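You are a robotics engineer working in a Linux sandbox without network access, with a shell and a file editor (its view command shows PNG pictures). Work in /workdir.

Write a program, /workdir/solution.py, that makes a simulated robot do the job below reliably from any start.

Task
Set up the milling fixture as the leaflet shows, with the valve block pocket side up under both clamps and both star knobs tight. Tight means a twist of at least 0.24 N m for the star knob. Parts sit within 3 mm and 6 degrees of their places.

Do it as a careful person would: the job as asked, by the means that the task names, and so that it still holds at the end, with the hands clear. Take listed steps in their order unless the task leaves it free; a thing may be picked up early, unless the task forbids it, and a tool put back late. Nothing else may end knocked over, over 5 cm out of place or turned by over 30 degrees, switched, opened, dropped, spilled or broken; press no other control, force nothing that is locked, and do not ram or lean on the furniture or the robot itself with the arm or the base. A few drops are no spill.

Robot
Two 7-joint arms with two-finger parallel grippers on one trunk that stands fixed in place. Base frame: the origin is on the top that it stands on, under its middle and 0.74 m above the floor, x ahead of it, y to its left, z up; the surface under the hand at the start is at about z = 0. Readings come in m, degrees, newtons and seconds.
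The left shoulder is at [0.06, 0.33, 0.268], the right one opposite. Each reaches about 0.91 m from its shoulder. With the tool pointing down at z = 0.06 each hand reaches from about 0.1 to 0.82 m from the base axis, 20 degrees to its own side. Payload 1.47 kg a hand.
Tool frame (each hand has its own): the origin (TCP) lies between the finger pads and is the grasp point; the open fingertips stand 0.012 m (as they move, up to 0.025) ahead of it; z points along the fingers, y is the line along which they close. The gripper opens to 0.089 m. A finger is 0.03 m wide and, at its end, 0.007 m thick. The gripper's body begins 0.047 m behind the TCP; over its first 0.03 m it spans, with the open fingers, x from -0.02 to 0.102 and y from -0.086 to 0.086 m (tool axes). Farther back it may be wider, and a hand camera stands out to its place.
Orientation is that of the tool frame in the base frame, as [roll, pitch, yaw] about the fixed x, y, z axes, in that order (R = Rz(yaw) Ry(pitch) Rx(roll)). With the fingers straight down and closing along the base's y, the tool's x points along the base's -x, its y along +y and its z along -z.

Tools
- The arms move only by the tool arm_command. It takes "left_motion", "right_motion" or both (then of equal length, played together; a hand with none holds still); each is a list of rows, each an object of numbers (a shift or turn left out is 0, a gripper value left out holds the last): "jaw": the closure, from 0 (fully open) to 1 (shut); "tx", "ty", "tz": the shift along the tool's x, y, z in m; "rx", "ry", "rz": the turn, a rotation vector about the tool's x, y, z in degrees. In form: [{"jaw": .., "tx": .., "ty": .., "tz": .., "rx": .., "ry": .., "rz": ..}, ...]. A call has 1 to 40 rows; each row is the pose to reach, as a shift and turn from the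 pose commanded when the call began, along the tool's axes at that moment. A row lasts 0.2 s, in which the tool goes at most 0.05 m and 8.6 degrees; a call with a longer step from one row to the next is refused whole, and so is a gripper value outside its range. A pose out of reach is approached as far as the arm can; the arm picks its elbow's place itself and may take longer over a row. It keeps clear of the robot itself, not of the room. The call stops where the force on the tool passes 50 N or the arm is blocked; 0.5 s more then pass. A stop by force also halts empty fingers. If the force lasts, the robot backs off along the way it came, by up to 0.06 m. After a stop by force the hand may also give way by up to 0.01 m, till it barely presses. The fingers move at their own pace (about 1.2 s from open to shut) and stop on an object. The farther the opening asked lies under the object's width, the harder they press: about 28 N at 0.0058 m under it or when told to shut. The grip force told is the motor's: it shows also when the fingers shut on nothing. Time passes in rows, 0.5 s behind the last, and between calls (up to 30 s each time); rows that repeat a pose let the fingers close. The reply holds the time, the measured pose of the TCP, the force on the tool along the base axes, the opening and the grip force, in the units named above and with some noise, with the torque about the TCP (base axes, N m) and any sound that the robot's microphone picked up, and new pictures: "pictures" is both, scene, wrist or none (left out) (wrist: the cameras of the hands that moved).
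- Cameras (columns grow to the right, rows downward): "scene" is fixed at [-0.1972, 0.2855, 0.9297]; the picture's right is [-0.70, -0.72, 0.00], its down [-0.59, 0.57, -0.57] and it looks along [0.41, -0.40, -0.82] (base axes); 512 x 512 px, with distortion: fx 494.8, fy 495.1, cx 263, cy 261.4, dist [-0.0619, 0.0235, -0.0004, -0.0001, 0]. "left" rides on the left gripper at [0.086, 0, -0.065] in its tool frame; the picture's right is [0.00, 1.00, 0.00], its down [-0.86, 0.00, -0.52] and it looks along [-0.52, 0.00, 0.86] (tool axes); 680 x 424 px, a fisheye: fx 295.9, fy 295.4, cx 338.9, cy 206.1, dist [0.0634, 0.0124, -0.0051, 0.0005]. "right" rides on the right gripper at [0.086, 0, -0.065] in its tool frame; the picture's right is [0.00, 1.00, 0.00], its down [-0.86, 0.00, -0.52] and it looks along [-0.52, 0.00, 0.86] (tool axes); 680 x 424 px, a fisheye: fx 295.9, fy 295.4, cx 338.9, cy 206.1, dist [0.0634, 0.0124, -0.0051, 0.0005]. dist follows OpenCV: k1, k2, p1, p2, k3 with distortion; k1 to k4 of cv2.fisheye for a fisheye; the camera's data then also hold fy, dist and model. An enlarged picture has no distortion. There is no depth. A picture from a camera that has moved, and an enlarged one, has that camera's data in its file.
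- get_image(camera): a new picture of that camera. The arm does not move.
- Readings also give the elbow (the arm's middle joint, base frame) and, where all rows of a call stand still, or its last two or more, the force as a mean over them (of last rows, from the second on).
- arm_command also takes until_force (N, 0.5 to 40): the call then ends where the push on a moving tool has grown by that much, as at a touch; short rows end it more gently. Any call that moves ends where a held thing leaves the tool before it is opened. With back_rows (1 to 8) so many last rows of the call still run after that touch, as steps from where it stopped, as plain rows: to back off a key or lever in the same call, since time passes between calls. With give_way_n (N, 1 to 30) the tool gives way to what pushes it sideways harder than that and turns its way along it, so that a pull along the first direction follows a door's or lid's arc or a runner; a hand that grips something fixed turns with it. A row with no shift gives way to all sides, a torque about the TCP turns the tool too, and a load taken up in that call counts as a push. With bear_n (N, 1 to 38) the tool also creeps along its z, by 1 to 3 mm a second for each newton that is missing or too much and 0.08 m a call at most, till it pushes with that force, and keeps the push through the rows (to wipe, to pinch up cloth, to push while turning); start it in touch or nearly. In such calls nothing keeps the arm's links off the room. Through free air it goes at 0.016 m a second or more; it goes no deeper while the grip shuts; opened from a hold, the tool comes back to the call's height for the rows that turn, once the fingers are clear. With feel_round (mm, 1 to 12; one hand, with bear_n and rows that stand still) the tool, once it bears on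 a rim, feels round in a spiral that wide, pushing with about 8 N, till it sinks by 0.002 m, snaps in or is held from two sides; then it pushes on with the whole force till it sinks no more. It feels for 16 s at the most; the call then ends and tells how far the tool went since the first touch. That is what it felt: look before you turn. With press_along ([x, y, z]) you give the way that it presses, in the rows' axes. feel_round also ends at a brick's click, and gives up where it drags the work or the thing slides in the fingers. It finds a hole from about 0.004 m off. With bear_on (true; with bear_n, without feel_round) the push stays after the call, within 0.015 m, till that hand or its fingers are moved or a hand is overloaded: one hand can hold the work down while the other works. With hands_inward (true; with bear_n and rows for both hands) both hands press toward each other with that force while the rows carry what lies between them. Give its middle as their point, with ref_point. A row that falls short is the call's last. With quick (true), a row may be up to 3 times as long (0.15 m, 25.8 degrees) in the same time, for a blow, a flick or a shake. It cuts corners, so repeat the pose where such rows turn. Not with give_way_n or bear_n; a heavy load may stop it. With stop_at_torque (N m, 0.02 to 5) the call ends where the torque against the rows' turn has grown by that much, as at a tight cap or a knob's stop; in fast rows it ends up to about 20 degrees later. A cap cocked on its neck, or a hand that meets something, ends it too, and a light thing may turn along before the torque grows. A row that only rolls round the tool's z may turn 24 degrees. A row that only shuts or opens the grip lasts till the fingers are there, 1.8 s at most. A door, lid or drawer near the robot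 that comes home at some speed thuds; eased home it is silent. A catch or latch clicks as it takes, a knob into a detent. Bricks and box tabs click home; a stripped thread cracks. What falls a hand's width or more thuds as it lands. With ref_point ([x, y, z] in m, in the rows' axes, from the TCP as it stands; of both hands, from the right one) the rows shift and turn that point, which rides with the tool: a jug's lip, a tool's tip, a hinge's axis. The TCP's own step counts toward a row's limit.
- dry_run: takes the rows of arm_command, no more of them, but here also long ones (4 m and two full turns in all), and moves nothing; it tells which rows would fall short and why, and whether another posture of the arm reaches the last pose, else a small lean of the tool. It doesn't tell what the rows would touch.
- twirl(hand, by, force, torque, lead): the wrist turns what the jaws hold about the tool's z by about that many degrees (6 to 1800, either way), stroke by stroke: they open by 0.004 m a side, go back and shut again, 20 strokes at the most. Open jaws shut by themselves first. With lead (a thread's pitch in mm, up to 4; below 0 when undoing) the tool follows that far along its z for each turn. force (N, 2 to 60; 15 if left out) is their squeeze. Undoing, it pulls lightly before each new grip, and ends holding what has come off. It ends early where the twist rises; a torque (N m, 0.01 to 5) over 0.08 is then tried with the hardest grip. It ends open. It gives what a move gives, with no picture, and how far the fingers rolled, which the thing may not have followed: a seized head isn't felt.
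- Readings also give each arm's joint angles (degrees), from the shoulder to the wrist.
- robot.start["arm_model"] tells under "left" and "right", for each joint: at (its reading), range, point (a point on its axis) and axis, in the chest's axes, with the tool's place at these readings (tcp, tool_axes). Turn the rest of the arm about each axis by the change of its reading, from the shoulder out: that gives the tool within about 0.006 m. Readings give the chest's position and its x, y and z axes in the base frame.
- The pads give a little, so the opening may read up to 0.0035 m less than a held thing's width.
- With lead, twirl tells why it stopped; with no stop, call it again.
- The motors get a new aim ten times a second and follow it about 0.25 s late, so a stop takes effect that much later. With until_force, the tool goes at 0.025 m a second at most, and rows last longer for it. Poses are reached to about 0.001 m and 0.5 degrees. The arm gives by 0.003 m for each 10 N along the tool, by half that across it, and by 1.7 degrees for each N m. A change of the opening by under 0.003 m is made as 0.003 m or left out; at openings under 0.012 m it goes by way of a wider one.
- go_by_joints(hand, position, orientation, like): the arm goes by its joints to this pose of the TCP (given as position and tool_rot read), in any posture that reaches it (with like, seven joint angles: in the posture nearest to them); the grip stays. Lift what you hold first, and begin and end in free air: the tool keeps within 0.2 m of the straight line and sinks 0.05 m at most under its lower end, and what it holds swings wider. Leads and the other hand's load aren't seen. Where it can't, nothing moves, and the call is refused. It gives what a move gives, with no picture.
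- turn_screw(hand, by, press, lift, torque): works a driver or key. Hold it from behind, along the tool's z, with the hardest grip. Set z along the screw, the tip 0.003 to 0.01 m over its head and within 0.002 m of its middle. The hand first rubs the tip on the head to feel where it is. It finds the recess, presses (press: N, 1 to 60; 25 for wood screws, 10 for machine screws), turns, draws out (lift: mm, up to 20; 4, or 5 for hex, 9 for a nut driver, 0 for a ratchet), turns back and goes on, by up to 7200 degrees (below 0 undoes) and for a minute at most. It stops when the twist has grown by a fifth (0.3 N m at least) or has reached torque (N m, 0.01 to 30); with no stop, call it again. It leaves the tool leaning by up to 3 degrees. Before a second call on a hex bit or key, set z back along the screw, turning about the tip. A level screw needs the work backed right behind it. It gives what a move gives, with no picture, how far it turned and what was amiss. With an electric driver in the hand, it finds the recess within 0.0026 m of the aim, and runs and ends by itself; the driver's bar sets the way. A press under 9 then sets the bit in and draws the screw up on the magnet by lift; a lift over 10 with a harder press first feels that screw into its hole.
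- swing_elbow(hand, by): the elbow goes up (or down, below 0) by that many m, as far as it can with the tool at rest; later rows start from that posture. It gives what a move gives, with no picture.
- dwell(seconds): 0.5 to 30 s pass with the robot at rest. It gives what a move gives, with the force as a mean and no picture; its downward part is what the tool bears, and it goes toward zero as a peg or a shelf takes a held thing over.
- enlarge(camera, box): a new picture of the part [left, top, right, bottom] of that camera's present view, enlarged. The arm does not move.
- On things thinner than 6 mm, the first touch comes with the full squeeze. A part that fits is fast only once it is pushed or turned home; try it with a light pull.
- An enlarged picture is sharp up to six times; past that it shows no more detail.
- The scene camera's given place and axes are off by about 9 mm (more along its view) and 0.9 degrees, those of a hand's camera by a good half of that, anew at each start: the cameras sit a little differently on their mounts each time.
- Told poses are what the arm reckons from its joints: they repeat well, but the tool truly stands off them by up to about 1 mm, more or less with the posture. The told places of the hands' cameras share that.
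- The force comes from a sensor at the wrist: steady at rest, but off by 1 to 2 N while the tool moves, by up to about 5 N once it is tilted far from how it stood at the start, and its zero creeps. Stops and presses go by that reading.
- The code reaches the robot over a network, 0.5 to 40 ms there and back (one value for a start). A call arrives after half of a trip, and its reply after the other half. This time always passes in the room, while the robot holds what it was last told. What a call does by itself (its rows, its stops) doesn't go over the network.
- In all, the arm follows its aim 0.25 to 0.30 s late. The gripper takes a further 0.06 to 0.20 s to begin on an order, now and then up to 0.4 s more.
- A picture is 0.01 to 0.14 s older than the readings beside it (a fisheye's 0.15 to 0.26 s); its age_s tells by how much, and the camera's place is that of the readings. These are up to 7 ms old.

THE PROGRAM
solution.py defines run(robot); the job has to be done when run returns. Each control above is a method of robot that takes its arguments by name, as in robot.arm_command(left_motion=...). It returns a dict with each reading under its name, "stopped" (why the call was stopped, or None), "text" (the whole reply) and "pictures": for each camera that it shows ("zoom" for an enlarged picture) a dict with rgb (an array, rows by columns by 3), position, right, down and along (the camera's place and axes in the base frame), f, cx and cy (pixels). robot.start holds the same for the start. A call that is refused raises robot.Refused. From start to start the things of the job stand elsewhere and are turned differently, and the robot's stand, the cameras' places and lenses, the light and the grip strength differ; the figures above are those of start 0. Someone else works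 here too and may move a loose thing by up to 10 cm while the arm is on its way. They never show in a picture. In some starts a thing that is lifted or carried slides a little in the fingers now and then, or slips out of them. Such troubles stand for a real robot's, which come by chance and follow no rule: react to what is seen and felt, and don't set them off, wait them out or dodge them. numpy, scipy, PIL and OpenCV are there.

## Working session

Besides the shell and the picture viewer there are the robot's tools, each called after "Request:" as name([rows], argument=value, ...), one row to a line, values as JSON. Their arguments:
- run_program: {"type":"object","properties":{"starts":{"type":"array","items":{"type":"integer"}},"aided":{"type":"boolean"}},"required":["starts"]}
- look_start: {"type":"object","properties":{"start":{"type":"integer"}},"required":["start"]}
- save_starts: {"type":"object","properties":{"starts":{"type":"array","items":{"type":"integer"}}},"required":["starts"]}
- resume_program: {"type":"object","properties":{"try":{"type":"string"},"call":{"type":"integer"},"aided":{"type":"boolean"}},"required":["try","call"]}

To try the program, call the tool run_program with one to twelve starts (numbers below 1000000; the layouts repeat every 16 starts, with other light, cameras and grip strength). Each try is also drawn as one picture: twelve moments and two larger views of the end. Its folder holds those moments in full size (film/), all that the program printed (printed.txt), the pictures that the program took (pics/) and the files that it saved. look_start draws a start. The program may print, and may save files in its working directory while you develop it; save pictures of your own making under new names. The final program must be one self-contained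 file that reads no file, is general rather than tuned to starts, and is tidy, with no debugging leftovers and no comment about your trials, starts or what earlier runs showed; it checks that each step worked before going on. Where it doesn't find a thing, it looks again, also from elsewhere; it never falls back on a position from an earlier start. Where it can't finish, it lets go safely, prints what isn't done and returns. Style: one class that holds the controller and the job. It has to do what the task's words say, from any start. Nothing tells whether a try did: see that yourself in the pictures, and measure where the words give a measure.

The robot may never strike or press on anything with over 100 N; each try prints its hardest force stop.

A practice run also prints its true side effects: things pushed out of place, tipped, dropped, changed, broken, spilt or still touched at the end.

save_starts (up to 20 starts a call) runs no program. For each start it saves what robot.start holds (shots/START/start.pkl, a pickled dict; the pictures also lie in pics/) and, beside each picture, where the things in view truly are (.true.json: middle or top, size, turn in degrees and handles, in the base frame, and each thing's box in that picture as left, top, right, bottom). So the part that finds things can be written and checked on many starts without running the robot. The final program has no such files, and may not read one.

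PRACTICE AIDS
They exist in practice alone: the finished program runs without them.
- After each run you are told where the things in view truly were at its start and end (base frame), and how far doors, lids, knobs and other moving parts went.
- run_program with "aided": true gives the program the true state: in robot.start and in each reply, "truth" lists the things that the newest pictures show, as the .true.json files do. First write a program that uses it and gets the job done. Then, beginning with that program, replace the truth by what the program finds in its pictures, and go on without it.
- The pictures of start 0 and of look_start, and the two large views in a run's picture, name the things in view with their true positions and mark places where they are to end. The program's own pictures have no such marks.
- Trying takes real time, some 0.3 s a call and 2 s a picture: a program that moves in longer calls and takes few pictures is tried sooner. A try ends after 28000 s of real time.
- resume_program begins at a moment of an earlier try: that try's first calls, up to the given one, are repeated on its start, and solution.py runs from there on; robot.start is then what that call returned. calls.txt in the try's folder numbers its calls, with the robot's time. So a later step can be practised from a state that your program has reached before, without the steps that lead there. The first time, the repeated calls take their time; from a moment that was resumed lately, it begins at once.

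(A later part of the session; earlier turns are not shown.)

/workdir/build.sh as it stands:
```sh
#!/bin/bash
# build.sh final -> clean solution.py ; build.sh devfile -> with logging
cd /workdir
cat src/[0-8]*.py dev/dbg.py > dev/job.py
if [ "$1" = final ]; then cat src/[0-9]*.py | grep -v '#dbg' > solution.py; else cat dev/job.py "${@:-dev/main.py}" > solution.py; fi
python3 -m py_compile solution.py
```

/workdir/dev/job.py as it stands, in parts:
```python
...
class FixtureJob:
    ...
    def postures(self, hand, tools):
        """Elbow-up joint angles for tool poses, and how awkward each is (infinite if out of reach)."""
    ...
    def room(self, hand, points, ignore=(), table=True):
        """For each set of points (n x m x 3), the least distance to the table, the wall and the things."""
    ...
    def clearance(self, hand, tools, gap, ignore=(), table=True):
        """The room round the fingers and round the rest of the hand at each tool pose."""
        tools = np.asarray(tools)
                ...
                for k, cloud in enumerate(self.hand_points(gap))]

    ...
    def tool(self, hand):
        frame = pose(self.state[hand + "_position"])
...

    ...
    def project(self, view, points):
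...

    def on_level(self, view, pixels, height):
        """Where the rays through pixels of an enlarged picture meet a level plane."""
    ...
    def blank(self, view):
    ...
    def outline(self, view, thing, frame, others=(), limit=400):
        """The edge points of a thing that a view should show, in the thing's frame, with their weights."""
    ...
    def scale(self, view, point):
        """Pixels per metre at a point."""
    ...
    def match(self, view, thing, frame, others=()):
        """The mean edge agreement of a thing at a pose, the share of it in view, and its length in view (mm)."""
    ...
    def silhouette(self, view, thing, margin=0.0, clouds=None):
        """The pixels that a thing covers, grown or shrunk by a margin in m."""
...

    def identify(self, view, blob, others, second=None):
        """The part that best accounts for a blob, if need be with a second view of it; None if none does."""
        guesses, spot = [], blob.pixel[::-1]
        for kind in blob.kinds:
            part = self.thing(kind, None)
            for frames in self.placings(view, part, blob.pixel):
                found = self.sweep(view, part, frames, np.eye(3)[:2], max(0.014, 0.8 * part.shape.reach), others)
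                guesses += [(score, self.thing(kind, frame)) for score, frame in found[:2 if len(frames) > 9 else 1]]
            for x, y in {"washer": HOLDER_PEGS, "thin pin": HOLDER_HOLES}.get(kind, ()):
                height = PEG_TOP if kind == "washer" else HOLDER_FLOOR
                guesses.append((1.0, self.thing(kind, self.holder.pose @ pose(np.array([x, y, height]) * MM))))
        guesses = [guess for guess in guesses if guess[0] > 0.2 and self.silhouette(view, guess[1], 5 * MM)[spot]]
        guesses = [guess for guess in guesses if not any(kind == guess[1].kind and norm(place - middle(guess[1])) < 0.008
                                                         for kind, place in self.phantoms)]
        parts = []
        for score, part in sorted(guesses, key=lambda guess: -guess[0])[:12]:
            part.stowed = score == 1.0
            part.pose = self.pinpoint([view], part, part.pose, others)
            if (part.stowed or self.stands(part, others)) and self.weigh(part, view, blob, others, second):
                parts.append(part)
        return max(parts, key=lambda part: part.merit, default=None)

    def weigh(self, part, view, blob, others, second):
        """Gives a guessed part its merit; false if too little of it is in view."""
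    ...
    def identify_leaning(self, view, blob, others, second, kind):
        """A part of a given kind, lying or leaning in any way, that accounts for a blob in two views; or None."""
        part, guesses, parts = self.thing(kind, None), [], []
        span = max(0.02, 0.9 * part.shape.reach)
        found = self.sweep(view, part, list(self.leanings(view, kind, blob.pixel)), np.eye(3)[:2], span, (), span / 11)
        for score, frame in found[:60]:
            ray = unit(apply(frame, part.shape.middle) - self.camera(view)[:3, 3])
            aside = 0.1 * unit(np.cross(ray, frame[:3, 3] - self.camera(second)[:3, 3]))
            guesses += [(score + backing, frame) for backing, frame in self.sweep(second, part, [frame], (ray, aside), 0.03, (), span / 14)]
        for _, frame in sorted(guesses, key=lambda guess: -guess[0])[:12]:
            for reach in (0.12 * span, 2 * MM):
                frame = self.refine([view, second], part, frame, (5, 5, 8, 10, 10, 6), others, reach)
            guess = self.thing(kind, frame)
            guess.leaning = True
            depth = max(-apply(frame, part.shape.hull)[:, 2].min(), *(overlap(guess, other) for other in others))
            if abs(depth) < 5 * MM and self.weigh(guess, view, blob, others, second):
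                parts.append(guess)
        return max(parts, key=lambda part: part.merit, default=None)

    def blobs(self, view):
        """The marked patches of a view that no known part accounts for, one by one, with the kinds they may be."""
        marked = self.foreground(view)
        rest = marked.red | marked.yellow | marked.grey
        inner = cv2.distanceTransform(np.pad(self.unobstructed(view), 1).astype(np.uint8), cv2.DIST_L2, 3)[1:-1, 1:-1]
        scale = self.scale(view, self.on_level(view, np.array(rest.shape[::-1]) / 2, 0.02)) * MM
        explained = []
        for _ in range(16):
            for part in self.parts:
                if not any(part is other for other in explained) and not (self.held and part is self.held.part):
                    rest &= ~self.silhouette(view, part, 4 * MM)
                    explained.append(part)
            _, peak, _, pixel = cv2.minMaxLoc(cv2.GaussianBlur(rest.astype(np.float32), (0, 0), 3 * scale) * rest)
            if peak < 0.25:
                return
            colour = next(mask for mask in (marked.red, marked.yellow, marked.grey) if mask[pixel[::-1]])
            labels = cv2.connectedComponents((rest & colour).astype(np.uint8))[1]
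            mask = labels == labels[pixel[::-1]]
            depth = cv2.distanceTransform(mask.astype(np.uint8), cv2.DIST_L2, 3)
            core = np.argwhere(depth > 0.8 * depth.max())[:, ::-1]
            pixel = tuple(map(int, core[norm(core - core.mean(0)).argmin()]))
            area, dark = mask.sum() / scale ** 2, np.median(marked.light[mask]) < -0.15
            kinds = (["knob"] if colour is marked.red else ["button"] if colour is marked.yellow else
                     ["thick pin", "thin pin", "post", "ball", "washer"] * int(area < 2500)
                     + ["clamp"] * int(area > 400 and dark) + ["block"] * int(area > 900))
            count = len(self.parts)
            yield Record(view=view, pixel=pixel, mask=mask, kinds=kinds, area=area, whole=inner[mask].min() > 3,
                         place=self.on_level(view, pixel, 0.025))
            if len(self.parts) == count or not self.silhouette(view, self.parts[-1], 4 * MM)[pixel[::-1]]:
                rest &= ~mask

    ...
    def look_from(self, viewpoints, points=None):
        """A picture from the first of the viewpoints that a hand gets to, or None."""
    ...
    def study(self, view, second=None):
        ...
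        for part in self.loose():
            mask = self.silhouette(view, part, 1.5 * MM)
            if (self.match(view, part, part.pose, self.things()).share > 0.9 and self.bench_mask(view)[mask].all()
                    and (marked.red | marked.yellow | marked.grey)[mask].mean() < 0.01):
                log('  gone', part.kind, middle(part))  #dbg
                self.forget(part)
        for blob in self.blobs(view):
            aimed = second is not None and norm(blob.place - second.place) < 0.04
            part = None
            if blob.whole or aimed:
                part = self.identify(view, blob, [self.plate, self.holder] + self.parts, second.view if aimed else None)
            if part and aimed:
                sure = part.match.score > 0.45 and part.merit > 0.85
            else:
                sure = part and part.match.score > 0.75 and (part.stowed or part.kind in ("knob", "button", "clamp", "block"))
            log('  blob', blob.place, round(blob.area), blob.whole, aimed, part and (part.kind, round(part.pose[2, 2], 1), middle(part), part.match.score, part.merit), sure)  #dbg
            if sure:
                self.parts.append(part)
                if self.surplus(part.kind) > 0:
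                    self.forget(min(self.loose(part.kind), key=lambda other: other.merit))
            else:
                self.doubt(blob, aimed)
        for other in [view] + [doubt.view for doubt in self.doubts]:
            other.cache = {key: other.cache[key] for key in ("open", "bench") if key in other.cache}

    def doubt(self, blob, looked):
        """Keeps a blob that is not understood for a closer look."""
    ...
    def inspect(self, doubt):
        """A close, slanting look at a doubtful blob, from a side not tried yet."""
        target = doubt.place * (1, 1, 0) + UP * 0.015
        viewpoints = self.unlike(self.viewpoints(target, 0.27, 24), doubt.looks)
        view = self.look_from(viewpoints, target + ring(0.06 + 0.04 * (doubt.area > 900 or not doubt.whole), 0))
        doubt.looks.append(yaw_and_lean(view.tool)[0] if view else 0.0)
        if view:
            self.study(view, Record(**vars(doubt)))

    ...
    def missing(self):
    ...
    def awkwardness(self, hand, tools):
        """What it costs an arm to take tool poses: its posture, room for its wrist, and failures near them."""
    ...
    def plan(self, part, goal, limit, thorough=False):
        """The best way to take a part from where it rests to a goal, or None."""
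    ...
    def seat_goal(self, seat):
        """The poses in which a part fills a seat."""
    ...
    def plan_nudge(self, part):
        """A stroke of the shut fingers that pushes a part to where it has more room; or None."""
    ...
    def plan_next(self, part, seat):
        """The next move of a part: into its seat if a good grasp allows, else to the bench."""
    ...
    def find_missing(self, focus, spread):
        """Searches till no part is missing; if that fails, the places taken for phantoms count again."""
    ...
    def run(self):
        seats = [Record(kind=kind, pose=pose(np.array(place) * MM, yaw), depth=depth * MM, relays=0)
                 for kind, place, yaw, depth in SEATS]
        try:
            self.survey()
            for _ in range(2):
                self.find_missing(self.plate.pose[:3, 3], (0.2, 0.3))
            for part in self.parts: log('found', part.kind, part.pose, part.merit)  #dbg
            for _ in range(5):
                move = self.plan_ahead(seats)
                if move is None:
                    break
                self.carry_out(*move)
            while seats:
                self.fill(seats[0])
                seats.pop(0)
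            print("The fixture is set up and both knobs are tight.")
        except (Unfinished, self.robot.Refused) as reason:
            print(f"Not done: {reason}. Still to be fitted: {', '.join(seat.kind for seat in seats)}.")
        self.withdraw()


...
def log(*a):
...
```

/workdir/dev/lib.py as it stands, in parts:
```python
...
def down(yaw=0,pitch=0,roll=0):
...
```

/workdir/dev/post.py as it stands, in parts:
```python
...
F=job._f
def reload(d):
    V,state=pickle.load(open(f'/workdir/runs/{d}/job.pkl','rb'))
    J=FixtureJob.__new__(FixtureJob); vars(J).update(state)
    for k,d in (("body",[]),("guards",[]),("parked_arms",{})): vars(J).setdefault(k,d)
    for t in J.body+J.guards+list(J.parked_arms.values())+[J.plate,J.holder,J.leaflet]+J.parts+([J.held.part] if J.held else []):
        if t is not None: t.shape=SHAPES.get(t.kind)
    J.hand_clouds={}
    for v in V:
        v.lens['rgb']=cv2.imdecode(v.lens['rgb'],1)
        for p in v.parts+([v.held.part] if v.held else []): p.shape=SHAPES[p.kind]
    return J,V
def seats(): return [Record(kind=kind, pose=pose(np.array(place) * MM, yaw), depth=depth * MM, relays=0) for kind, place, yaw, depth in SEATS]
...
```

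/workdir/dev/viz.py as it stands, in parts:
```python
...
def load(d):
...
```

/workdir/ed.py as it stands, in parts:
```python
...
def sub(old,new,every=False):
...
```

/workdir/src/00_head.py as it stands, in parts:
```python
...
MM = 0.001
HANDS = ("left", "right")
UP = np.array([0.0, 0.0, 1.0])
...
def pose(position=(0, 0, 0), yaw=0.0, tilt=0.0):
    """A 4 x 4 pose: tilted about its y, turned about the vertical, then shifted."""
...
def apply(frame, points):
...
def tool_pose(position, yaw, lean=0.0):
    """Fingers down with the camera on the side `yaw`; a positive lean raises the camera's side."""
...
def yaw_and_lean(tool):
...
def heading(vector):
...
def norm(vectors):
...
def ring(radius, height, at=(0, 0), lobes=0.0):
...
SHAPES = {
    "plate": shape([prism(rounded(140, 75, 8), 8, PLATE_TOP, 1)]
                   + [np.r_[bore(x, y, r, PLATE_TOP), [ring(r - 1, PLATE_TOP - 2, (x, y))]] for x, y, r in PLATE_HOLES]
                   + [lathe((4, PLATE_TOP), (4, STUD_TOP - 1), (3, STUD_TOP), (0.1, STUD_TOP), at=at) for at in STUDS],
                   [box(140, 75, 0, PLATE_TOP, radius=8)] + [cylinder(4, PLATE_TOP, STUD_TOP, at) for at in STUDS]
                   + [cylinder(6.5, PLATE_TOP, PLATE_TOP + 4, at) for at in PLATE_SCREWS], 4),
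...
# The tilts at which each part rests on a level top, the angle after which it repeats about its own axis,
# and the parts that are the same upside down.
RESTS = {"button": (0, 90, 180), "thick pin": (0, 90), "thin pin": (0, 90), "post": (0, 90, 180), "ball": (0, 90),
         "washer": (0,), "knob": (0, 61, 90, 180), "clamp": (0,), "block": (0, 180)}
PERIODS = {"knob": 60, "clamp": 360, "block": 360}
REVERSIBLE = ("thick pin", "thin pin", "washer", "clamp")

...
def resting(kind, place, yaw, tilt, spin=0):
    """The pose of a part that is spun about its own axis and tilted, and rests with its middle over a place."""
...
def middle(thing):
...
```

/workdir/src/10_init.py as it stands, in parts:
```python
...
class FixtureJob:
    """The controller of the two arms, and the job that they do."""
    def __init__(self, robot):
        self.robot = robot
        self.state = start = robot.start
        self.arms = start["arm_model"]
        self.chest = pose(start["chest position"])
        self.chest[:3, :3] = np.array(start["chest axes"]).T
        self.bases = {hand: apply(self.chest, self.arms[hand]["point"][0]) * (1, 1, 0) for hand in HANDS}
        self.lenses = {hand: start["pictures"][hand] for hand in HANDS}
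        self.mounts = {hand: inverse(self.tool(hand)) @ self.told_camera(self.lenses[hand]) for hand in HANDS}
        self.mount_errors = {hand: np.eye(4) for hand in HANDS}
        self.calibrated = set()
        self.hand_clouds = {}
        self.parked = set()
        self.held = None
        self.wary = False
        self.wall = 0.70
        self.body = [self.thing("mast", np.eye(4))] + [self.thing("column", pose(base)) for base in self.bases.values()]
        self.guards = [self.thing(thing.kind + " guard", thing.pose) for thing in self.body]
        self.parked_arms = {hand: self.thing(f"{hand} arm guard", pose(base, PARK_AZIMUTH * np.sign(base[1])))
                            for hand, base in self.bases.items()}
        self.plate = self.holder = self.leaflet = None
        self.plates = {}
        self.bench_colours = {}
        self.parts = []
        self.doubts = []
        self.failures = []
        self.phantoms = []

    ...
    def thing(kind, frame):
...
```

```bash
cd /workdir && cat > tmp/e.py <<'EOF'
from ed import *
sub('''        self.wary = False
        self.wall''','''        self.wary = self.hunting = False
        self.wall''')
sub('''        guesses = [guess for guess in guesses if guess[0] > 0.2 and self.silhouette(view, guess[1], 5 * MM)[spot]]
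        guesses = [guess for guess in guesses if not any(kind == guess[1].kind and norm(place - middle(guess[1])) < 0.008
                                                         for kind, place in self.phantoms)]
''','''        guesses = [(score, part) for score, part in guesses
                   if score > 0.2 and self.silhouette(view, part, 5 * MM)[spot] and not self.phantom(part)]
''')
sub('''    def identify(self, view, blob, others, second=None):''','''    def phantom(self, part):
        """Whether a hand has already reached in vain for such a part at that place."""
        return any(kind == part.kind and norm(place - middle(part)) < 0.008 for kind, place in self.phantoms)

    def identify(self, view, blob, others, second=None):''')
sub('''            if abs(depth) < 5 * MM and self.weigh(guess, view, blob, others, second):''','''            if abs(depth) < 5 * MM and not self.phantom(guess) and self.weigh(guess, view, blob, others, second):''')
sub('''    def blobs(self, view):''','''    def recognise(self, view, blob, second):
        """The part that a blob surely is, or None.  A lost part, which may lie in any way, takes a second view."""
        others = [self.plate, self.holder] + self.parts
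        if second is None:
            part = blob.whole and not self.hunting and self.identify(view, blob, others)
            plain = part and (part.stowed or part.kind in ("knob", "button", "clamp", "block"))
            return part if plain and part.match.score > 0.75 else None
        found = list(filter(None, [self.identify(view, blob, others, second)]))
        if self.hunting and not any(part.merit > 1.5 for part in found):
            found += filter(None, [self.identify_leaning(view, blob, others, second, kind) for kind in sorted(self.missing())
                                   if COLOURS.get(kind, "grey") == blob.colour])
        found = [part for part in found if part.match.score > 0.45 and part.merit > (1.25 if part.leaning else 0.85)]
        return max(found, key=lambda part: part.merit, default=None)

    def accounted(self, view, part):
        """The pixels whose marks a known part accounts for; of a broad part in its seat, only those along its edges."""
        if not (part.seated and part.kind in ("block", "clamp")):
            return self.silhouette(view, part, 4 * MM)
        edges = apply(part.pose, self.outline(view, part, part.pose, limit=2000).points)
        mask, radius = self.blank(view), int(4 * MM * self.scale(view, middle(part)))
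        for pixel in np.clip(self.project(view, edges), -2e4, 2e4):
            cv2.circle(mask, tuple(map(int, pixel)), radius, 1, -1)
        return mask > 0

    def blobs(self, view):''')
sub('''                    rest &= ~self.silhouette(view, part, 4 * MM)
''','''                    rest &= ~self.accounted(view, part)
''')
sub('''            colour = next(mask for mask in (marked.red, marked.yellow, marked.grey) if mask[pixel[::-1]])
            labels = cv2.connectedComponents((rest & colour).astype(np.uint8))[1]
''','''            colour = next(name for name in ("red", "yellow", "grey") if vars(marked)[name][pixel[::-1]])
            labels = cv2.connectedComponents((rest & vars(marked)[colour]).astype(np.uint8))[1]
''')
sub('''            kinds = (["knob"] if colour is marked.red else ["button"] if colour is marked.yellow else
                     ["thick pin", "thin pin", "post", "ball", "washer"] * int(area < 2500)
                     + ["clamp"] * int(area > 400 and dark) + ["block"] * int(area > 900))
            count = len(self.parts)
            yield Record(view=view, pixel=pixel, mask=mask, kinds=kinds, area=area, whole=inner[mask].min() > 3,
                         place=self.on_level(view, pixel, 0.025))
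''','''            sized = {"clamp": area > 400 and dark, "block": area > 900, "knob": True, "button": True}
            kinds = [kind for kind in RESTS if COLOURS.get(kind, "grey") == colour and sized.get(kind, area < 2500)]
            count = len(self.parts)
            yield Record(view=view, pixel=pixel, mask=mask, colour=colour, kinds=kinds, area=area,
                         whole=inner[mask].min() > 3, place=self.on_level(view, pixel, 0.025))
''')
sub('''REVERSIBLE = (''','''COLOURS = {"knob": "red", "button": "yellow"}
REVERSIBLE = (''')
sub('''# and the parts that are the same upside down.''','''# the parts that are not grey, and those that are the same upside down.''')
sub('''            part = None
            if blob.whole or aimed:
                part = self.identify(view, blob, [self.plate, self.holder] + self.parts, second.view if aimed else None)
            if part and aimed:
                sure = part.match.score > 0.45 and part.merit > 0.85
            else:
                sure = part and part.match.score > 0.75 and (part.stowed or part.kind in ("knob", "button", "clamp", "block"))
            log('  blob', blob.place, round(blob.area), blob.whole, aimed, part and (part.kind, round(part.pose[2, 2], 1), middle(part), part.match.score, part.merit), sure)  #dbg
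            if sure:
''','''            part = self.recognise(view, blob, second.view if aimed else None)
            log('  blob', blob.place, round(blob.area), blob.whole, aimed, part and (part.kind, round(part.pose[2, 2], 2), middle(part), part.match.score, part.merit, part.leaning))  #dbg
            if part:
''')
sub('''        view = self.look_from(viewpoints, target + ring(0.06 + 0.04 * (doubt.area > 900 or not doubt.whole), 0))''',
'''        large = doubt.area > 900 or not doubt.whole or self.hunting and "block" in self.missing()
        view = self.look_from(viewpoints, target + ring(0.1 if large else 0.06, 0))''')
sub('''                self.find_missing(self.plate.pose[:3, 3], (0.2, 0.3))
''','''                self.find_missing(self.plate.pose[:3, 3], (0.2, 0.3))
                self.hunting = True
''')
EOF
PYTHONPATH=. python3 tmp/e.py && ./build.sh && cat dev/viz.py && for d in runs/026_start*; do echo $d; grep -n 'DROP\|TRUTH\|SEARCHED' $d/log.txt | tail -4; done
```

```text
import sys,pickle,time,json,glob; sys.path.insert(0,'/workdir/dev')
from job import *
from mont import show
np.set_printoptions(suppress=True,linewidth=170,precision=4)
def overlay(J,v,things,crop=None,size=480,gain=1.0,others=()):
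    im=v.lens['rgb']
    if crop is None: x0,y0,s=0,0,size/im.shape[1]; H=int(im.shape[0]*s)
    else:
        c=J.project(v,crop[0]); r=crop[1]*J.scale(v,crop[0]); x0,y0=c-r; s=size/2/r; H=size
    M=np.array([[s,0,-x0*s],[0,s,-y0*s]])
    out=cv2.warpAffine(im,M,(size,H),flags=cv2.INTER_CUBIC)
    out=(255*(out/255.*gain).clip(0,1)**0.75).astype(np.uint8)
    for t in things:
        o=J.outline(v,t,t.pose,others,limit=2000)
        if len(o.points)==0: continue
        p=(J.project(v,apply(t.pose,o.points))-(x0,y0))*s
        for x,y in p:
            if 0<=x<size and 0<=y<H: cv2.circle(out,(int(x*16),int(y*16)),8,(0,255,0),-1,cv2.LINE_AA,4)
    return out
def load(d):
    V,start=pickle.load(open(d+'/survey.pkl','rb'))
    J=FixtureJob(Record(start=start)); return J,V
def fmt(f): return None if f is None else f"{(f[:3,3]*1000).round(1)} yaw {heading(f[:3,0]):.2f} z {f[:3,2].round(4)}"
import os
def prepared(d):
    J,V=load(d)
    over=[v for v in V if v.tag=='over']
    for v in over:
        f=J.spot_plate(v)
        if f is not None: J.plate=J.thing('plate',f); break
    for h in HANDS: J.calibrate(h,[v for v in V if v.tag=='cal' and v.hand==h])
    for v in V: v.cache={}
    return J,V
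from truth import truth,NAMES
def furnished(d):
    J,V=prepared(d); over=[v for v in V if v.tag=='over']
    J.leaflet=J.thing('leaflet',J.spot_leaflet(over)[1])
    hs=[h for h in (J.spot_holder(v) for v in over) if h is not None]
    J.holder=J.thing('holder',hs[-1])
    return J,V
def true_parts(J,n):
    out=[]
    for t in truth(n):
        k=NAMES[t['name']]
        if k in RESTS:
            f=resting(k,(t['centre'][0],t['centre'][1],max(0,t['foot_top_z'][0]) if t['tilt']==0 else 0),t['yaw'],t['tilt'])
            out.append(J.thing(k,f)); out[-1].t=t
    return out
runs/026_start10
1807:   SEARCHED 1738 {'clamp'}
1814:   TRUTH strap clamp [329. 409.  25.] tilt 148 yaw 90
1815:   TRUTH strap clamp [396. 598.   6.] tilt 0 yaw -72
2076:   SEARCHED 1980 {'clamp'}
runs/026_start2
813:   SEARCHED 1127 {'clamp'}
820:   TRUTH strap clamp [463. 336.   6.] tilt 0 yaw 59
821:   TRUTH strap clamp [312. 173.  44.] tilt 90 yaw 122
1131:   SEARCHED 1413 {'clamp'}
runs/026_start3
1226:   TRUTH valve block [348. 293.  28.] tilt 90 yaw -69
1389:   SEARCHED 1825 {'block'}
1396:   TRUTH valve block [348. 293.  28.] tilt 90 yaw -69
1588:   SEARCHED 2012 {'block'}
runs/026_start5
400:   TRUTH valve block [339. 369.  20.] tilt 17 yaw -2
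511:   SEARCHED 746.5 {'block'}
518:   TRUTH valve block [339. 369.  20.] tilt 17 yaw -2
665:   SEARCHED 985.8 {'block'}
```

```bash
cd /workdir && python3 - <<'EOF'
s=open('dev/post.py').read()
s=s.replace("    J.hand_clouds={}\n","    J.hand_clouds={}\n    for k in ('wary','hunting'): vars(J).setdefault(k,False)\n    for t in J.parts+[p for v in V for p in v.parts]+[J.plate,J.holder]: vars(t).setdefault('leaning',False)\n")
open('dev/post.py','w').write(s)
EOF
cat > dev/t27.py <<'EOF'
from post import *
def chain(J,part,seat):
    out=[]; seat.relays=0
    for k in range(5):
        t=time.time(); pl=J.plan_next(part,seat)
        if pl is None:
            n=J.plan_nudge(part)
            out.append(f'NONE {time.time()-t:.0f}s nudge={n is not None}'); break
        out.append(f"{pl.hand[0]} c{pl.cost:.1f} w{pl.width*1000:.0f} l{yaw_and_lean(pl.tool)[1]:.0f}>{yaw_and_lean(pl.place.tool)[1]:.0f} r{np.degrees(np.arcsin(pl.tool[2,1])):.0f}>{np.degrees(np.arcsin(pl.place.tool[2,1])):.0f} {time.time()-t:.0f}s")
        if pl.goal.seat: out.append('SEAT'); break
        seat.relays+=1; part.pose=pl.place.tool@pl.in_hand; part.leaning=False
        tilt=np.degrees(np.arccos(part.pose[2,2].clip(-1,1)))
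        out.append(f"t{tilt:.0f} {part.pose[2,:3].round(1)}")
        if pl.goal.topples: part.pose=resting(part.kind,middle(part)*(1,1,0),heading(part.pose[:3,2]),90 if tilt>90 else 0)
    return ' | '.join(out)
if __name__=='__main__':
  if sys.argv[1]=='real':
    keep=pickle.load(open('/workdir/tmp/tilted.pkl','rb')); S=seats()
    for n,(run,p,V,state) in enumerate(keep):
        if not V: continue
        J=FixtureJob.__new__(FixtureJob); vars(J).update(state); J.held=None; J.phantoms=[]; J.failures=[]; J.hunting=True; J.hand_clouds={}
        kind=('block','clamp','clamp','block','block')[n]
        v=V[1]
        J.parts=[q for q in v.parts if norm(middle(q)-p)>0.02 or q.seated]
        for q in J.parts: q.leaning=False; q.shape=SHAPES[q.kind]
        blob=min(J.blobs(v),key=lambda b:norm(b.place-p)); t=time.time()
        part=J.recognise(v,blob,V[0])
        print(run,J.missing(),part and (part.kind,part.pose[2,:3].round(2),middle(part),part.merit,part.leaning),round(time.time()-t))
        if part:
            J.parts.append(part)
            print('   ',chain(J,part,S[sum(q.seated for q in J.parts)]),flush=True)
  else:
    J,V=reload(sys.argv[1]); J.failures=[]; J.phantoms=[]; J.held=None
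    rng=np.random.default_rng(int(sys.argv[2])); S=seats()
    for kind,tilt,spin in [('clamp',90,90),('clamp',30,0),('clamp',150,0),('clamp',25,90),('block',90,90),('block',90,0),('block',180,0),('block',17,90),('block',160,0),('knob',61,0),('knob',90,0),('knob',180,0),('washer',90,0),('washer',35,0),('post',30,0),('button',60,0),('ball',90,0),('thin pin',40,0)]:
        if len(sys.argv)>3 and kind not in sys.argv[3:]: continue
        J.parts=[]
        seat=next(s for s in S if s.kind==kind)
        while 1:
            spot=np.array([rng.uniform(.15,.5),rng.uniform(-.6,.6),0])
            if J.room('left',spot[None,None]+UP*.012,[],table=False)[0]>min(.059,SHAPES[kind].reach+0.01): break
        part=J.thing(kind,resting(kind,spot,rng.uniform(0,360),tilt,spin)); J.parts=[part]
        print(kind,tilt,spin,spot.round(2),chain(J,part,seat),flush=True)
EOF
cd dev && (timeout 560 python3 t27.py real > ../tmp/real.txt 2>&1 & timeout 560 python3 t27.py 026_start3 1 > ../tmp/syn.txt 2>&1; wait); cat ../tmp/real.txt ../tmp/syn.txt
```

```text
026_start10 {'block'} ('block', array([0.01, 0.  , 1.  ]), array([0.3371, 0.2568, 0.0424]), np.float64(1.7696570420664282), True) 44
    r c1.3 w56 l0>-0 r-0>-0 1s | SEAT
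026_start10 {'clamp'} ('clamp', array([0.53, 0.  , 0.85]), array([0.3295, 0.4086, 0.0255]), np.float64(1.604729378820236), True) 24
    l c4.9 w28 l-22>10 r0>-0 2s | SEAT
026_start2 {'clamp'} ('clamp', array([ 0.  , -1.  , -0.01]), array([0.3121, 0.1726, 0.0465]), np.float64(1.639006080359302), True) 24
    r c7.7 w76 l-30>60 r0>-0 6s | SEAT
026_start3 {'block'} ('block', array([0.01, 1.  , 0.  ]), array([0.3466, 0.2926, 0.0262]), np.float64(1.6289475445936916), True) 21
    l c4.7 w24 l-31>60 r-0>-0 8s | t90 [-1.  0.  0.] | r c4.3 w56 l-40>50 r-0>0 6s | t0 [0. 0. 1.] | r c4.7 w56 l-20>-20 r0>0 2s | SEAT
026_start5 {'block'} ('block', array([0.  , 0.29, 0.96]), array([0.3377, 0.3682, 0.0203]), np.float64(1.7370933161788495), True) 28
    l c1.9 w56 l-10>-10 r17>-0 1s | SEAT
clamp 90 90 [0.33 0.54 0.  ] l c8.0 w76 l-35>55 r0>0 9s | t0 [ 0. -0.  1.] | l c5.2 w76 l-30>-30 r0>-0 2s | SEAT
clamp 30 0 [ 0.48 -0.23  0.  ] l c3.6 w28 l-0>-30 r-0>-0 2s | SEAT
clamp 150 0 [ 0.34 -0.57  0.  ] r c2.6 w28 l-30>0 r0>0 9s | t0 [0. 0. 1.] | l c4.7 w28 l-30>-30 r0>-0 3s | SEAT
clamp 25 90 [ 0.34 -0.2   0.  ] r c2.5 w28 l-0>0 r-25>0 6s | t0 [0. 0. 1.] | l c4.7 w28 l-30>-30 r0>-0 4s | SEAT
block 90 90 [ 0.22 -0.29  0.  ] l c5.2 w24 l-40>50 r-0>0 10s | t90 [1. 0. 0.] | r c4.3 w56 l-40>50 r0>0 6s | t0 [-0.  0.  1.] | l c0.9 w56 l0>0 r0>0 4s | t0 [0. 0. 1.] | l c0.9 w56 l0>0 r0>0 4s | t0 [0. 0. 1.] | l c0.9 w56 l0>0 r0>0 4s | t0 [0. 0. 1.]
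block 90 0 [ 0.25 -0.41  0.  ] r c4.1 w56 l-40>50 r0>0 5s | t0 [0. 0. 1.] | r c4.7 w56 l-20>-20 r0>0 2s | SEAT
block 180 0 [ 0.33 -0.46  0.  ] r c4.5 w56 l-35>55 r-0>0 7s | t90 [1. 0. 0.] | l c4.2 w56 l-40>50 r0>0 5s | t0 [-0.  0.  1.] | l c9.0 w56 l-40>-40 r-0>-0 4s | SEAT
block 17 90 [ 0.47 -0.55  0.  ] r c1.8 w56 l-10>-10 r-17>0 5s | t0 [0. 0. 1.] | l c5.1 w56 l-30>-30 r0>0 2s | SEAT
block 160 0 [ 0.31 -0.53  0.  ] r c3.1 w56 l-35>35 r0>0 5s | t90 [-1.  0. -0.] | l c5.2 w56 l50>-40 r-0>0 1s | SEAT
knob 61 0 [ 0.41 -0.42  0.  ] r c4.4 w35 l-27>30 r-26>0 8s | t0 [-0.  0.  1.] | l c1.4 w35 l0>0 r-0>0 1s | t0 [0. 0. 1.] | l c1.4 w35 l0>0 r0>0 1s | t0 [0. 0. 1.] | l c1.4 w35 l0>0 r0>0 1s | t0 [0. 0. 1.] | l c1.4 w35 l0>0 r0>0 1s | t0 [0. 0. 1.]
knob 90 0 [0.39 0.34 0.  ] l c8.1 w35 l-30>60 r30>0 5s | t0 [0. 0. 1.] | l c1.4 w35 l-10>-10 r0>0 1s | t0 [0. 0. 1.] | l c1.3 w35 l-10>-10 r0>0 1s | t0 [0. 0. 1.] | l c1.3 w35 l-10>-10 r0>0 1s | t0 [0. 0. 1.] | l c1.3 w35 l-10>-10 r0>0 1s | t0 [0. 0. 1.]
knob 180 0 [ 0.43 -0.37  0.  ] r c2.1 w35 l-10>-10 r-0>0 3s | t180 [-0.  0. -1.] | r c11.1 w35 l65>-25 r0>30 3s | t90 [ 0.9 -0.5  0. ] | l c6.8 w39 l-35>55 r0>0 6s | t0 [-0. -0.  1.] | l c1.3 w35 l0>0 r0>0 1s | t0 [0. 0. 1.] | l c1.4 w35 l0>0 r0>0 1s | t0 [0. 0. 1.]
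washer 90 0 [ 0.46 -0.03  0.  ] l c3.9 w24 l-25>20 r0>0 4s | t45 [-0.7  0.   0.7] | l c7.7 w24 l-20>-20 r0>-0 1s | SEAT
washer 35 0 [ 0.25 -0.34  0.  ] l c3.6 w24 l-15>-5 r-0>-0 4s | t45 [0.7 0.  0.7] | l c7.7 w24 l-20>-20 r0>-0 1s | SEAT
post 30 0 [0.43 0.56 0.  ] l c5.1 w20 l-40>-10 r0>-0 3s | SEAT
button 60 0 [0.32 0.47 0.  ] l c7.1 w16 l20>-40 r-0>0 10s | SEAT
ball 90 0 [ 0.36 -0.57  0.  ] r c7.5 w18 l-35>55 r0>-0 6s | SEAT
thin pin 40 0 [ 0.21 -0.15  0.  ] l c2.4 w8 l0>-40 r-0>-0 3s | SEAT
```

```bash
cd /workdir/dev && cat > t28.py <<'EOF'
from post import *
J,V=reload(sys.argv[1]); J.failures=[]; J.phantoms=[]; J.held=None
print(F(J.plate.pose),J.bases,F(J.leaflet.pose),F(J.holder.pose))
S=seats(); J.parts=[]
for s in S:
    g=J.seat_goal(s)
    part=J.thing(s.kind,resting(s.kind,(0.42,J.plate.pose[1,3]-0.3,0),0,0)); J.parts.append(part)
    pl=J.plan(part,g,12.0)
    print(s.kind,(g.frames[0][:3,3]*1000).round(),pl and (pl.hand,round(pl.cost,1),F(pl.place.tool),round(pl.place.cost,1)))
    part.pose=J.plate.pose@s.pose; part.seated=True
EOF
python3 t28.py 026_start3; ls ../runs | tr '\n' ' '
```

```text
<[228.8 299.6  -0.2] yaw 90.0 z [ 0.001 -0.     1.   ]> {'left': array([0.0601, 0.33  , 0.    ]), 'right': array([ 0.0599, -0.33  ,  0.    ])} <[445.4 296.6   6.5] yaw 5.7 z [-0.865 -0.093  0.493]> <[312.8  15.    0. ] yaw -87.4 z [ 0. -0.  1.]>
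button [211. 354.  17.] ('left', np.float64(5.6), '<[214.7 350.4  60.5] yaw -40.0 lean -40.0>', np.float64(1.3))
button [247. 354.  17.] ('right', np.float64(4.3), '<[247.2 353.1  61. ] yaw -50.0 lean -30.0>', np.float64(0.6))
button [229. 246.  17.] ('right', np.float64(2.8), '<[228.9 245.6  56.6] yaw 80.0 lean 0.0>', np.float64(0.6))
thick pin [217. 324.  16.] ('right', np.float64(3.1), '<[228.9 319.2  61. ] yaw -20.0 lean -30.0>', np.float64(0.6))
thin pin [217. 274.  16.] ('right', np.float64(2.5), '<[219.2 270.9  59.1] yaw -50.0 lean -10.0>', np.float64(1.0))
block [229. 300.  42.] ('left', np.float64(6.8), '<[228.8 295.8  72.5] yaw -90.0 lean -30.0>', np.float64(3.2))
post [229. 416.  17.] ('left', np.float64(2.6), '<[232.5 422.2  61. ] yaw 60.0 lean -30.0>', np.float64(0.5))
post [229. 184.  17.] ('right', np.float64(1.5), '<[228.9 183.6  59.5] yaw 90.0 lean 0.0>', np.float64(0.4))
clamp [229. 390.  66.] ('left', np.float64(5.7), '<[228.8 392.3  96.4] yaw 90.0 lean -30.0>', np.float64(1.5))
clamp [229. 210.  66.] ('right', np.float64(1.8), '<[228.9 208.6  92.4] yaw 90.0 lean 0.0>', np.float64(0.5))
washer [229. 384.  78.] ('left', np.float64(8.4), '<[225.8 382.5 107. ] yaw 20.0 lean -20.0>', np.float64(1.2))
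washer [229. 216.  78.] ('right', np.float64(4.8), '<[228.9 215.6 104.3] yaw 70.0 lean 0.0>', np.float64(0.2))
knob [229. 384.  84.] None
knob [229. 216.  84.] ('right', np.float64(1.4), '<[228.9 215.6 122.2] yaw 70.0 lean 0.0>', np.float64(0.0))
ball [285. 300.  17.] ('right', np.float64(1.9), '<[290.8 299.7  56.8] yaw 0.0 lean -0.0>', np.float64(0.4))
002_start1 003_start0 004_start0 005_start0 006_start0 007_start8 008_start0 008_start3 008_start7 009_start14 010_start0 010_start3 011_start0 011_start12 011_start14 011_start2 011_start4 011_start7 012_start0 012_start1 012_start12 012_start3 013_start0 013_start1 014_start0 015_start0 016_start0 016_start1 017_start1 018_start0 018_start1 019_start0 019_start5 019_start9 020_start0 021_start1 021_start12 021_start4 021_start7 022_start1 022_start12 022_start4 022_start7 023_start1 023_start12 023_start4 023_start7 024_start12 024_start2 024_start3 024_start6 024_start7 024_start8 025_start10 025_start11 025_start13 025_start14 025_start15 025_start6 026_start10 026_start2 026_start3 026_start5 
```

```bash
cd /workdir && tail -5 runs/024_start3/printed.txt; grep -n 'knob' runs/024_start3/log.txt | tail -8 | cut -c1-260; tail -5 runs/024_start3/log.txt | cut -c1-260; echo; for d in runs/02[3-6]*; do echo $d $(grep -m1 '^survey' $d/log.txt | cut -c1-120); done
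```

```text
Not done: no block was found. Still to be fitted: block, post, post, clamp, clamp, washer, washer, knob, knob, ball.
seated 5 views 374 cpu 623 {'RELAY': 6}
137:      guess knob -1 [0.3724 0.6202 0.014 ] {score=0.4503 share=1 length=299.9} 0.9484 1.058
138:      guess knob 0.5 [0.3689 0.6237 0.0153] {score=0.4879 share=1 length=223.1} 0.9576 1.087
139:      guess knob 0.5 [0.3725 0.6171 0.0153] {score=0.5289 share=1 length=212.6} 0.9668 1.13
140:      guess knob -0 [0.3856 0.6146 0.0175] {score=0.3626 share=1 length=198.9} 0.5929 0.8116
141:      guess knob 0 [0.3728 0.617  0.0175] {score=0.3479 share=1 length=186.1} 0.7607 0.8615
142:  blob [0.3762 0.6245 0.025 ] 1004 True False (knob, 1, [0.3756 0.6238 0.014 ], 0.9178, 1.522) True
335:found knob <[332.4 398.5   0. ] yaw 40.3 z [-0. -0.  1.]> 1.483
345:found knob <[375.6 623.8   0. ] yaw 32.5 z [0. 0. 1.]> 1.522
  blob [ 0.4664 -0.5142  0.025 ] 4626 False False None None
tile [ 0.54 -0.36  0.  ] 0.1294 {'block'}
      [view 373 ]
  blob [ 0.5623 -0.5734  0.025 ] 5240 False False None None
  blob [ 0.344  -0.4481  0.025 ] 8623 False False None None

runs/023_start1 survey {left=<[280.5 -50.5 0.1] yaw 90.0 z [ 0. -0. 1.]> right=<[280.3 -51. 0. ] yaw 90.0 z [ 0. -0. 1.]>} leafle
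runs/023_start12 survey {left=<[ 279.4 -150.6 -0.1] yaw 90.1 z [-0. 0.001 1. ]> right=<[ 279.4 -150.3 -0.1] yaw 90.0 z [-0.001
runs/023_start4 survey {left=<[ 278.9 -250.3 0. ] yaw 90.0 z [ 0.001 -0.001 1. ]> right=<[ 278.9 -250.4 -0.1] yaw 90.0 z [ 0.001
runs/023_start7 survey {left=<[ 278.8 -250.9 0.1] yaw 90.1 z [0.001 0.001 1. ]> right=<[ 277.8 -250.4 -0.2] yaw 90.1 z [0.002 0.0
runs/024_start12 survey {left=<[ 279.4 -150.7 0. ] yaw 90.0 z [0. 0.001 1. ]> right=<[ 279.4 -150.3 -0.1] yaw 90.1 z [-0.001 -0
runs/024_start2 survey {left=<[279.1 50.1 0. ] yaw 90.0 z [ 0.001 -0.002 1. ]> right=<[279.4 50. -0.1] yaw 90.2 z [-0. -0.00
runs/024_start3 survey {left=<[229.5 299.2 0.2] yaw 89.8 z [ 0. -0. 1.]> right=<[228.7 299.7 -0.2] yaw 90.0 z [ 0.001 -0. 1. ]
runs/024_start6 survey {left=<[279.9 -50.7 -0. ] yaw 90.0 z [-0. -0.001 1. ]> right=<[280.4 -50.4 0.1] yaw 90.0 z [-0.001 -0.00
runs/024_start7 survey {left=<[ 278.8 -251.1 0.1] yaw 90.0 z [0.001 0.001 1. ]> right=<[ 277.8 -250.5 -0.3] yaw 90.0 z [0.001 0.0
runs/024_start8 survey {left=<[279.5 -51.1 -0. ] yaw 89.9 z [0.001 0. 1. ]> right=<[279.6 -51.4 -0.1] yaw 90.0 z [0.001 0. 1.
runs/025_start10 survey {left=<[280.4 249.6 -0.1] yaw 90.1 z [ 0.001 -0. 1. ]> right=<[280.7 249.2 -0.2] yaw 89.9 z [0. 0. 1.]>}
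runs/025_start11 survey {left=<[ 229.3 -100.7 -0.1] yaw 89.8 z [ 0. -0. 1.]> right=<[ 229.6 -100.5 -0.1] yaw 89.9 z [-0. -0.001
runs/025_start13 survey {left=<[ 281.1 -149.8 -0. ] yaw 90.1 z [-0. -0. 1.]> right=<[ 281.6 -149.8 -0.1] yaw 90.1 z [-0.001 -0.002
runs/025_start14 survey {left=<[280.8 150.9 0. ] yaw 89.9 z [-0.001 -0.001 1. ]> right=<[281.4 150.6 -0.1] yaw 90.1 z [-0.001 0.
runs/025_start15 survey {left=<[281.6 -49.8 -0. ] yaw 89.9 z [-0.001 -0.001 1. ]> right=<[281.7 -50.5 0. ] yaw 90.1 z [-0.001 -0.00
runs/025_start6 survey {left=<[280. -50.7 -0.1] yaw 90.0 z [-0.001 -0.001 1. ]> right=<[280.5 -50.4 0.1] yaw 90.0 z [-0.001 -0.00
runs/026_start10 survey {left=<[280.4 249.6 -0.1] yaw 90.0 z [ 0.001 -0. 1. ]> right=<[280.5 249.1 -0.1] yaw 89.9 z [0. 0. 1.]>}
runs/026_start2 survey {left=<[279.2 50. 0. ] yaw 89.9 z [ 0.001 -0.002 1. ]> right=<[279.5 49.9 -0.2] yaw 90.2 z [-0. -0.00
runs/026_start3 survey {left=<[229.4 299.2 0.1] yaw 89.8 z [ 0. -0.001 1. ]> right=<[228.8 299.6 -0.2] yaw 90.0 z [ 0.001 -0.
runs/026_start5 survey {left=<[278.9 149.6 -0. ] yaw 90.1 z [0. 0.001 1. ]> right=<[278.6 150.1 -0.1] yaw 90.0 z [-0. 0.001
```

```bash
cd /workdir/dev && cat > t29.py <<'EOF'
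from post import *
J,V=reload('026_start3'); J.failures=[]; J.phantoms=[]; J.held=None; J.parts=[]
for z in (0.122,0.15):
  for hand in HANDS:
    print(hand,z)
    for yaw in range(0,360,20):
        t=tool_pose((0.229,0.384,z),yaw)
        a,c=J.postures(hand,[t]); aw=J.awkwardness(hand,np.array([t]))
        j=J.chain(hand,a)[1]; links=np.concatenate([np.linspace(j[:, a_], j[:, b], 5, axis=1) for a_, b in ((3, 4), (4, 6))], 1)
        print(yaw,a[0].round(),c.round(1),aw.round(1),[(x*1000).round() for x in J.clearance(hand,[t],0.046,[J.plate])], (J.room(hand,links,[J.guards[1+HANDS.index(hand)]])*1000).round())
        if hand=='right': break
print(np.array(J.arms['left']['range']))
print(np.array(J.arms['left']['point']))
EOF
python3 t29.py; grep -n 'twirl' ../runs/025_start11/log.txt | head -8 | cut -c1-330; grep -n 'knob' ../runs/025_start11/log.txt | tail -8 | cut -c1-260
```

```text
left 0.122
0 [-18. -65.   0. 179.  -0.  65. -18.] [inf] [inf] [array([99.]), array([33.])] [272.]
20 [-18. -65.   0. 179.  -0.  65.   2.] [inf] [inf] [array([80.]), array([35.])] [272.]
40 [-18. -65.   0. 179.  -0.  65.  22.] [inf] [inf] [array([70.]), array([33.])] [272.]
60 [-18. -65.   0. 179.  -0.  65.  42.] [inf] [inf] [array([60.]), array([30.])] [272.]
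80 [-18. -65.   0. 179.  -0.  65.  62.] [inf] [inf] [array([55.]), array([29.])] [272.]
100 [-18. -65.   0. 179.  -0.  65.  82.] [inf] [inf] [array([56.]), array([21.])] [272.]
120 [-18. -65.   0. 179.  -0.  65. 102.] [inf] [inf] [array([56.]), array([21.])] [272.]
140 [-18. -65.   0. 179.  -0.  65. 122.] [inf] [inf] [array([55.]), array([33.])] [272.]
160 [-18. -65.   0. 179.  -0.  65. 142.] [inf] [inf] [array([60.]), array([14.])] [272.]
180 [-18. -65.   0. 179.  -0.  65. 162.] [inf] [inf] [array([99.]), array([-11.])] [272.]
200 [ -18.  -65.    0.  179.   -0.   65. -178.] [inf] [inf] [array([80.]), array([-12.])] [272.]
220 [ -18.  -65.    0.  179.   -0.   65. -158.] [inf] [inf] [array([70.]), array([-7.])] [272.]
240 [ -18.  -65.    0.  179.   -0.   65. -138.] [inf] [inf] [array([60.]), array([22.])] [272.]
260 [ -18.  -65.    0.  179.   -0.   65. -118.] [inf] [inf] [array([55.]), array([29.])] [272.]
280 [-18. -65.   0. 179.  -0.  65. -98.] [inf] [inf] [array([56.]), array([21.])] [272.]
300 [-18. -65.   0. 179.  -0.  65. -78.] [inf] [inf] [array([56.]), array([21.])] [272.]
320 [-18. -65.   0. 179.  -0.  65. -58.] [inf] [inf] [array([55.]), array([33.])] [272.]
340 [-18. -65.   0. 179.  -0.  65. -38.] [inf] [inf] [array([60.]), array([31.])] [272.]
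right 0.122
0 [77. 66.  0. 33.  0. 80. 77.] [inf] [inf] [array([52.]), array([-37.])] [11.]
left 0.15
0 [-18. -67.   0. 175.  -0.  71. -18.] [2.7] [2.7] [array([127.]), array([33.])] [300.]
20 [-18. -67.   0. 175.  -0.  71.   2.] [2.7] [2.7] [array([82.]), array([35.])] [300.]
40 [-18. -67.   0. 175.  -0.  71.  22.] [2.7] [2.7] [array([73.]), array([33.])] [300.]
60 [-18. -67.   0. 175.  -0.  71.  42.] [2.8] [2.8] [array([65.]), array([30.])] [300.]
80 [-18. -67.   0. 175.  -0.  71.  62.] [2.8] [2.8] [array([61.]), array([29.])] [300.]
100 [-18. -67.   0. 175.  -0.  71.  82.] [2.8] [2.8] [array([62.]), array([21.])] [300.]
120 [-18. -67.   0. 175.  -0.  71. 102.] [2.9] [2.9] [array([62.]), array([21.])] [300.]
140 [-18. -67.   0. 175.  -0.  71. 122.] [2.9] [2.9] [array([61.]), array([33.])] [300.]
160 [-18. -67.   0. 175.  -0.  71. 142.] [3.4] [3.4] [array([65.]), array([14.])] [300.]
180 [-18. -67.   0. 175.  -0.  71. 162.] [5.2] [5.2] [array([127.]), array([-11.])] [300.]
200 [ -18.  -67.    0.  175.   -0.   71. -178.] [inf] [inf] [array([82.]), array([-12.])] [300.]
220 [ -18.  -67.    0.  175.   -0.   71. -158.] [4.7] [4.7] [array([73.]), array([-7.])] [300.]
240 [ -18.  -67.    0.  175.   -0.   71. -138.] [3.2] [3.2] [array([65.]), array([22.])] [300.]
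260 [ -18.  -67.    0.  175.   -0.   71. -118.] [2.9] [2.9] [array([61.]), array([29.])] [300.]
280 [-18. -67.   0. 175.  -0.  71. -98.] [2.8] [2.8] [array([62.]), array([21.])] [300.]
300 [-18. -67.   0. 175.  -0.  71. -78.] [2.8] [2.8] [array([62.]), array([21.])] [300.]
320 [-18. -67.   0. 175.  -0.  71. -58.] [2.8] [2.8] [array([61.]), array([33.])] [300.]
340 [-18. -67.   0. 175.  -0.  71. -38.] [2.7] [2.7] [array([65.]), array([31.])] [300.]
right 0.15
0 [77. 63.  0. 34.  0. 81. 77.] [inf] [inf] [array([24.]), array([-37.])] [11.]
[[-175.  175.]
 [-116.  118.]
 [-175.  175.]
 [  -3.  181.]
 [-175.  175.]
 [ -95.  178.]
 [-175.  175.]]
[[ 0.06    0.33    0.    ]
 [ 0.06    0.33    0.    ]
 [-0.0169  0.2456  0.2699]
 [ 0.0234  0.2726  0.2898]
 [ 0.3059  0.4691  0.3601]
 [ 0.3059  0.4691  0.3601]
 [ 0.3675  0.5137  0.2632]]
550:    twirl 993.2 <[230.  -16.3 119.3] yaw -140.1 lean 0.8> 0.0512 0]]|fingers rolled: 1100.0|strokes: 7
554:    twirl 1061 <[230.4 -15.  114.9] yaw -141.4 lean -0.2> 0.0512 0]]|fingers rolled: 900.0|strokes: 6
558:    twirl 1099 <[230.4 -16.1 114.2] yaw 12.9 lean -0.0> 0.0512 0]]|fingers rolled: 182.0|strokes: 4|stopped: the twist at the wrist rose to the torque asked for
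575:    twirl 1226 <[ 229.4 -183.6  117.6] yaw 101.7 lean -1.2> 0.0512 0]]|fingers rolled: 1090.0|strokes: 7
660:    twirl 1415 <[ 229.4 -184.5  105.3] yaw 99.6 lean 0.4> 0.0508 0]]|stops so far: 15, the hardest at 72 N|fingers rolled: 1130.0|strokes: 7
664:    twirl 1445 <[ 229.6 -184.2  110.2] yaw -176.3 lean -0.1> 0.0512 0]]|stops so far: 15, the hardest at 72 N|fingers rolled: 133.0|strokes: 3|stopped: the twist at the wrist rose to the torque asked for
225:      guess knob 0 [0.3793 0.1038 0.0175] {score=0.2862 share=1 length=203.1} 0.8054 0.8211
226:  blob [0.3807 0.1029 0.025 ] 1001 True False (knob, 1, [0.3797 0.1026 0.014 ], 0.9001, 1.504) True
240:found knob <[466.7 243.7  -0. ] yaw -0.8 z [-0. -0.  1.]> 1.511
241:found knob <[379.7 102.6   0. ] yaw 3.3 z [0. 0. 1.]> 1.504
536:898 knob <[379.7 102.6   0. ] yaw 3.3 z [0. 0. 1.]> (right, direct, 0.9911, <[379.7 102.6  29.3] yaw 63.3 lean -0.0>, 0.0517, <[-0.   0.  29.3] yaw 0.0 lean 0.0>)
562:1102 knob <[466.7 243.7  -0. ] yaw -0.8 z [-0. -0.  1.]> (left, direct, 1.634, <[466.7 243.7  29.3] yaw 59.2 lean 0.0>, 0.0517, <[-0.   0.  29.3] yaw 0.0 lean 0.0>)
585:1244 knob <[ 229.1 -185.3   88.9] yaw 145.7 z [ 0.003 -0.007  1.   ]> (left, direct, 0.9956, <[ 229.2 -185.5  118.2] yaw -34.3 lean -0.4>, 0.0517, <[-0.   0.  29.3] yaw 0.0 lean 0.0>)
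633:1301 knob <[ 228.9 -185.5   88.4] yaw 138.1 z [ 0.004 -0.006  1.   ]> (left, direct, 3.604, <[ 229.  -185.6  114.9] yaw 138.1 lean 0.4>, 0.0517, <[-0.   0.  26.5] yaw 0.0 lean 0.0>)
```

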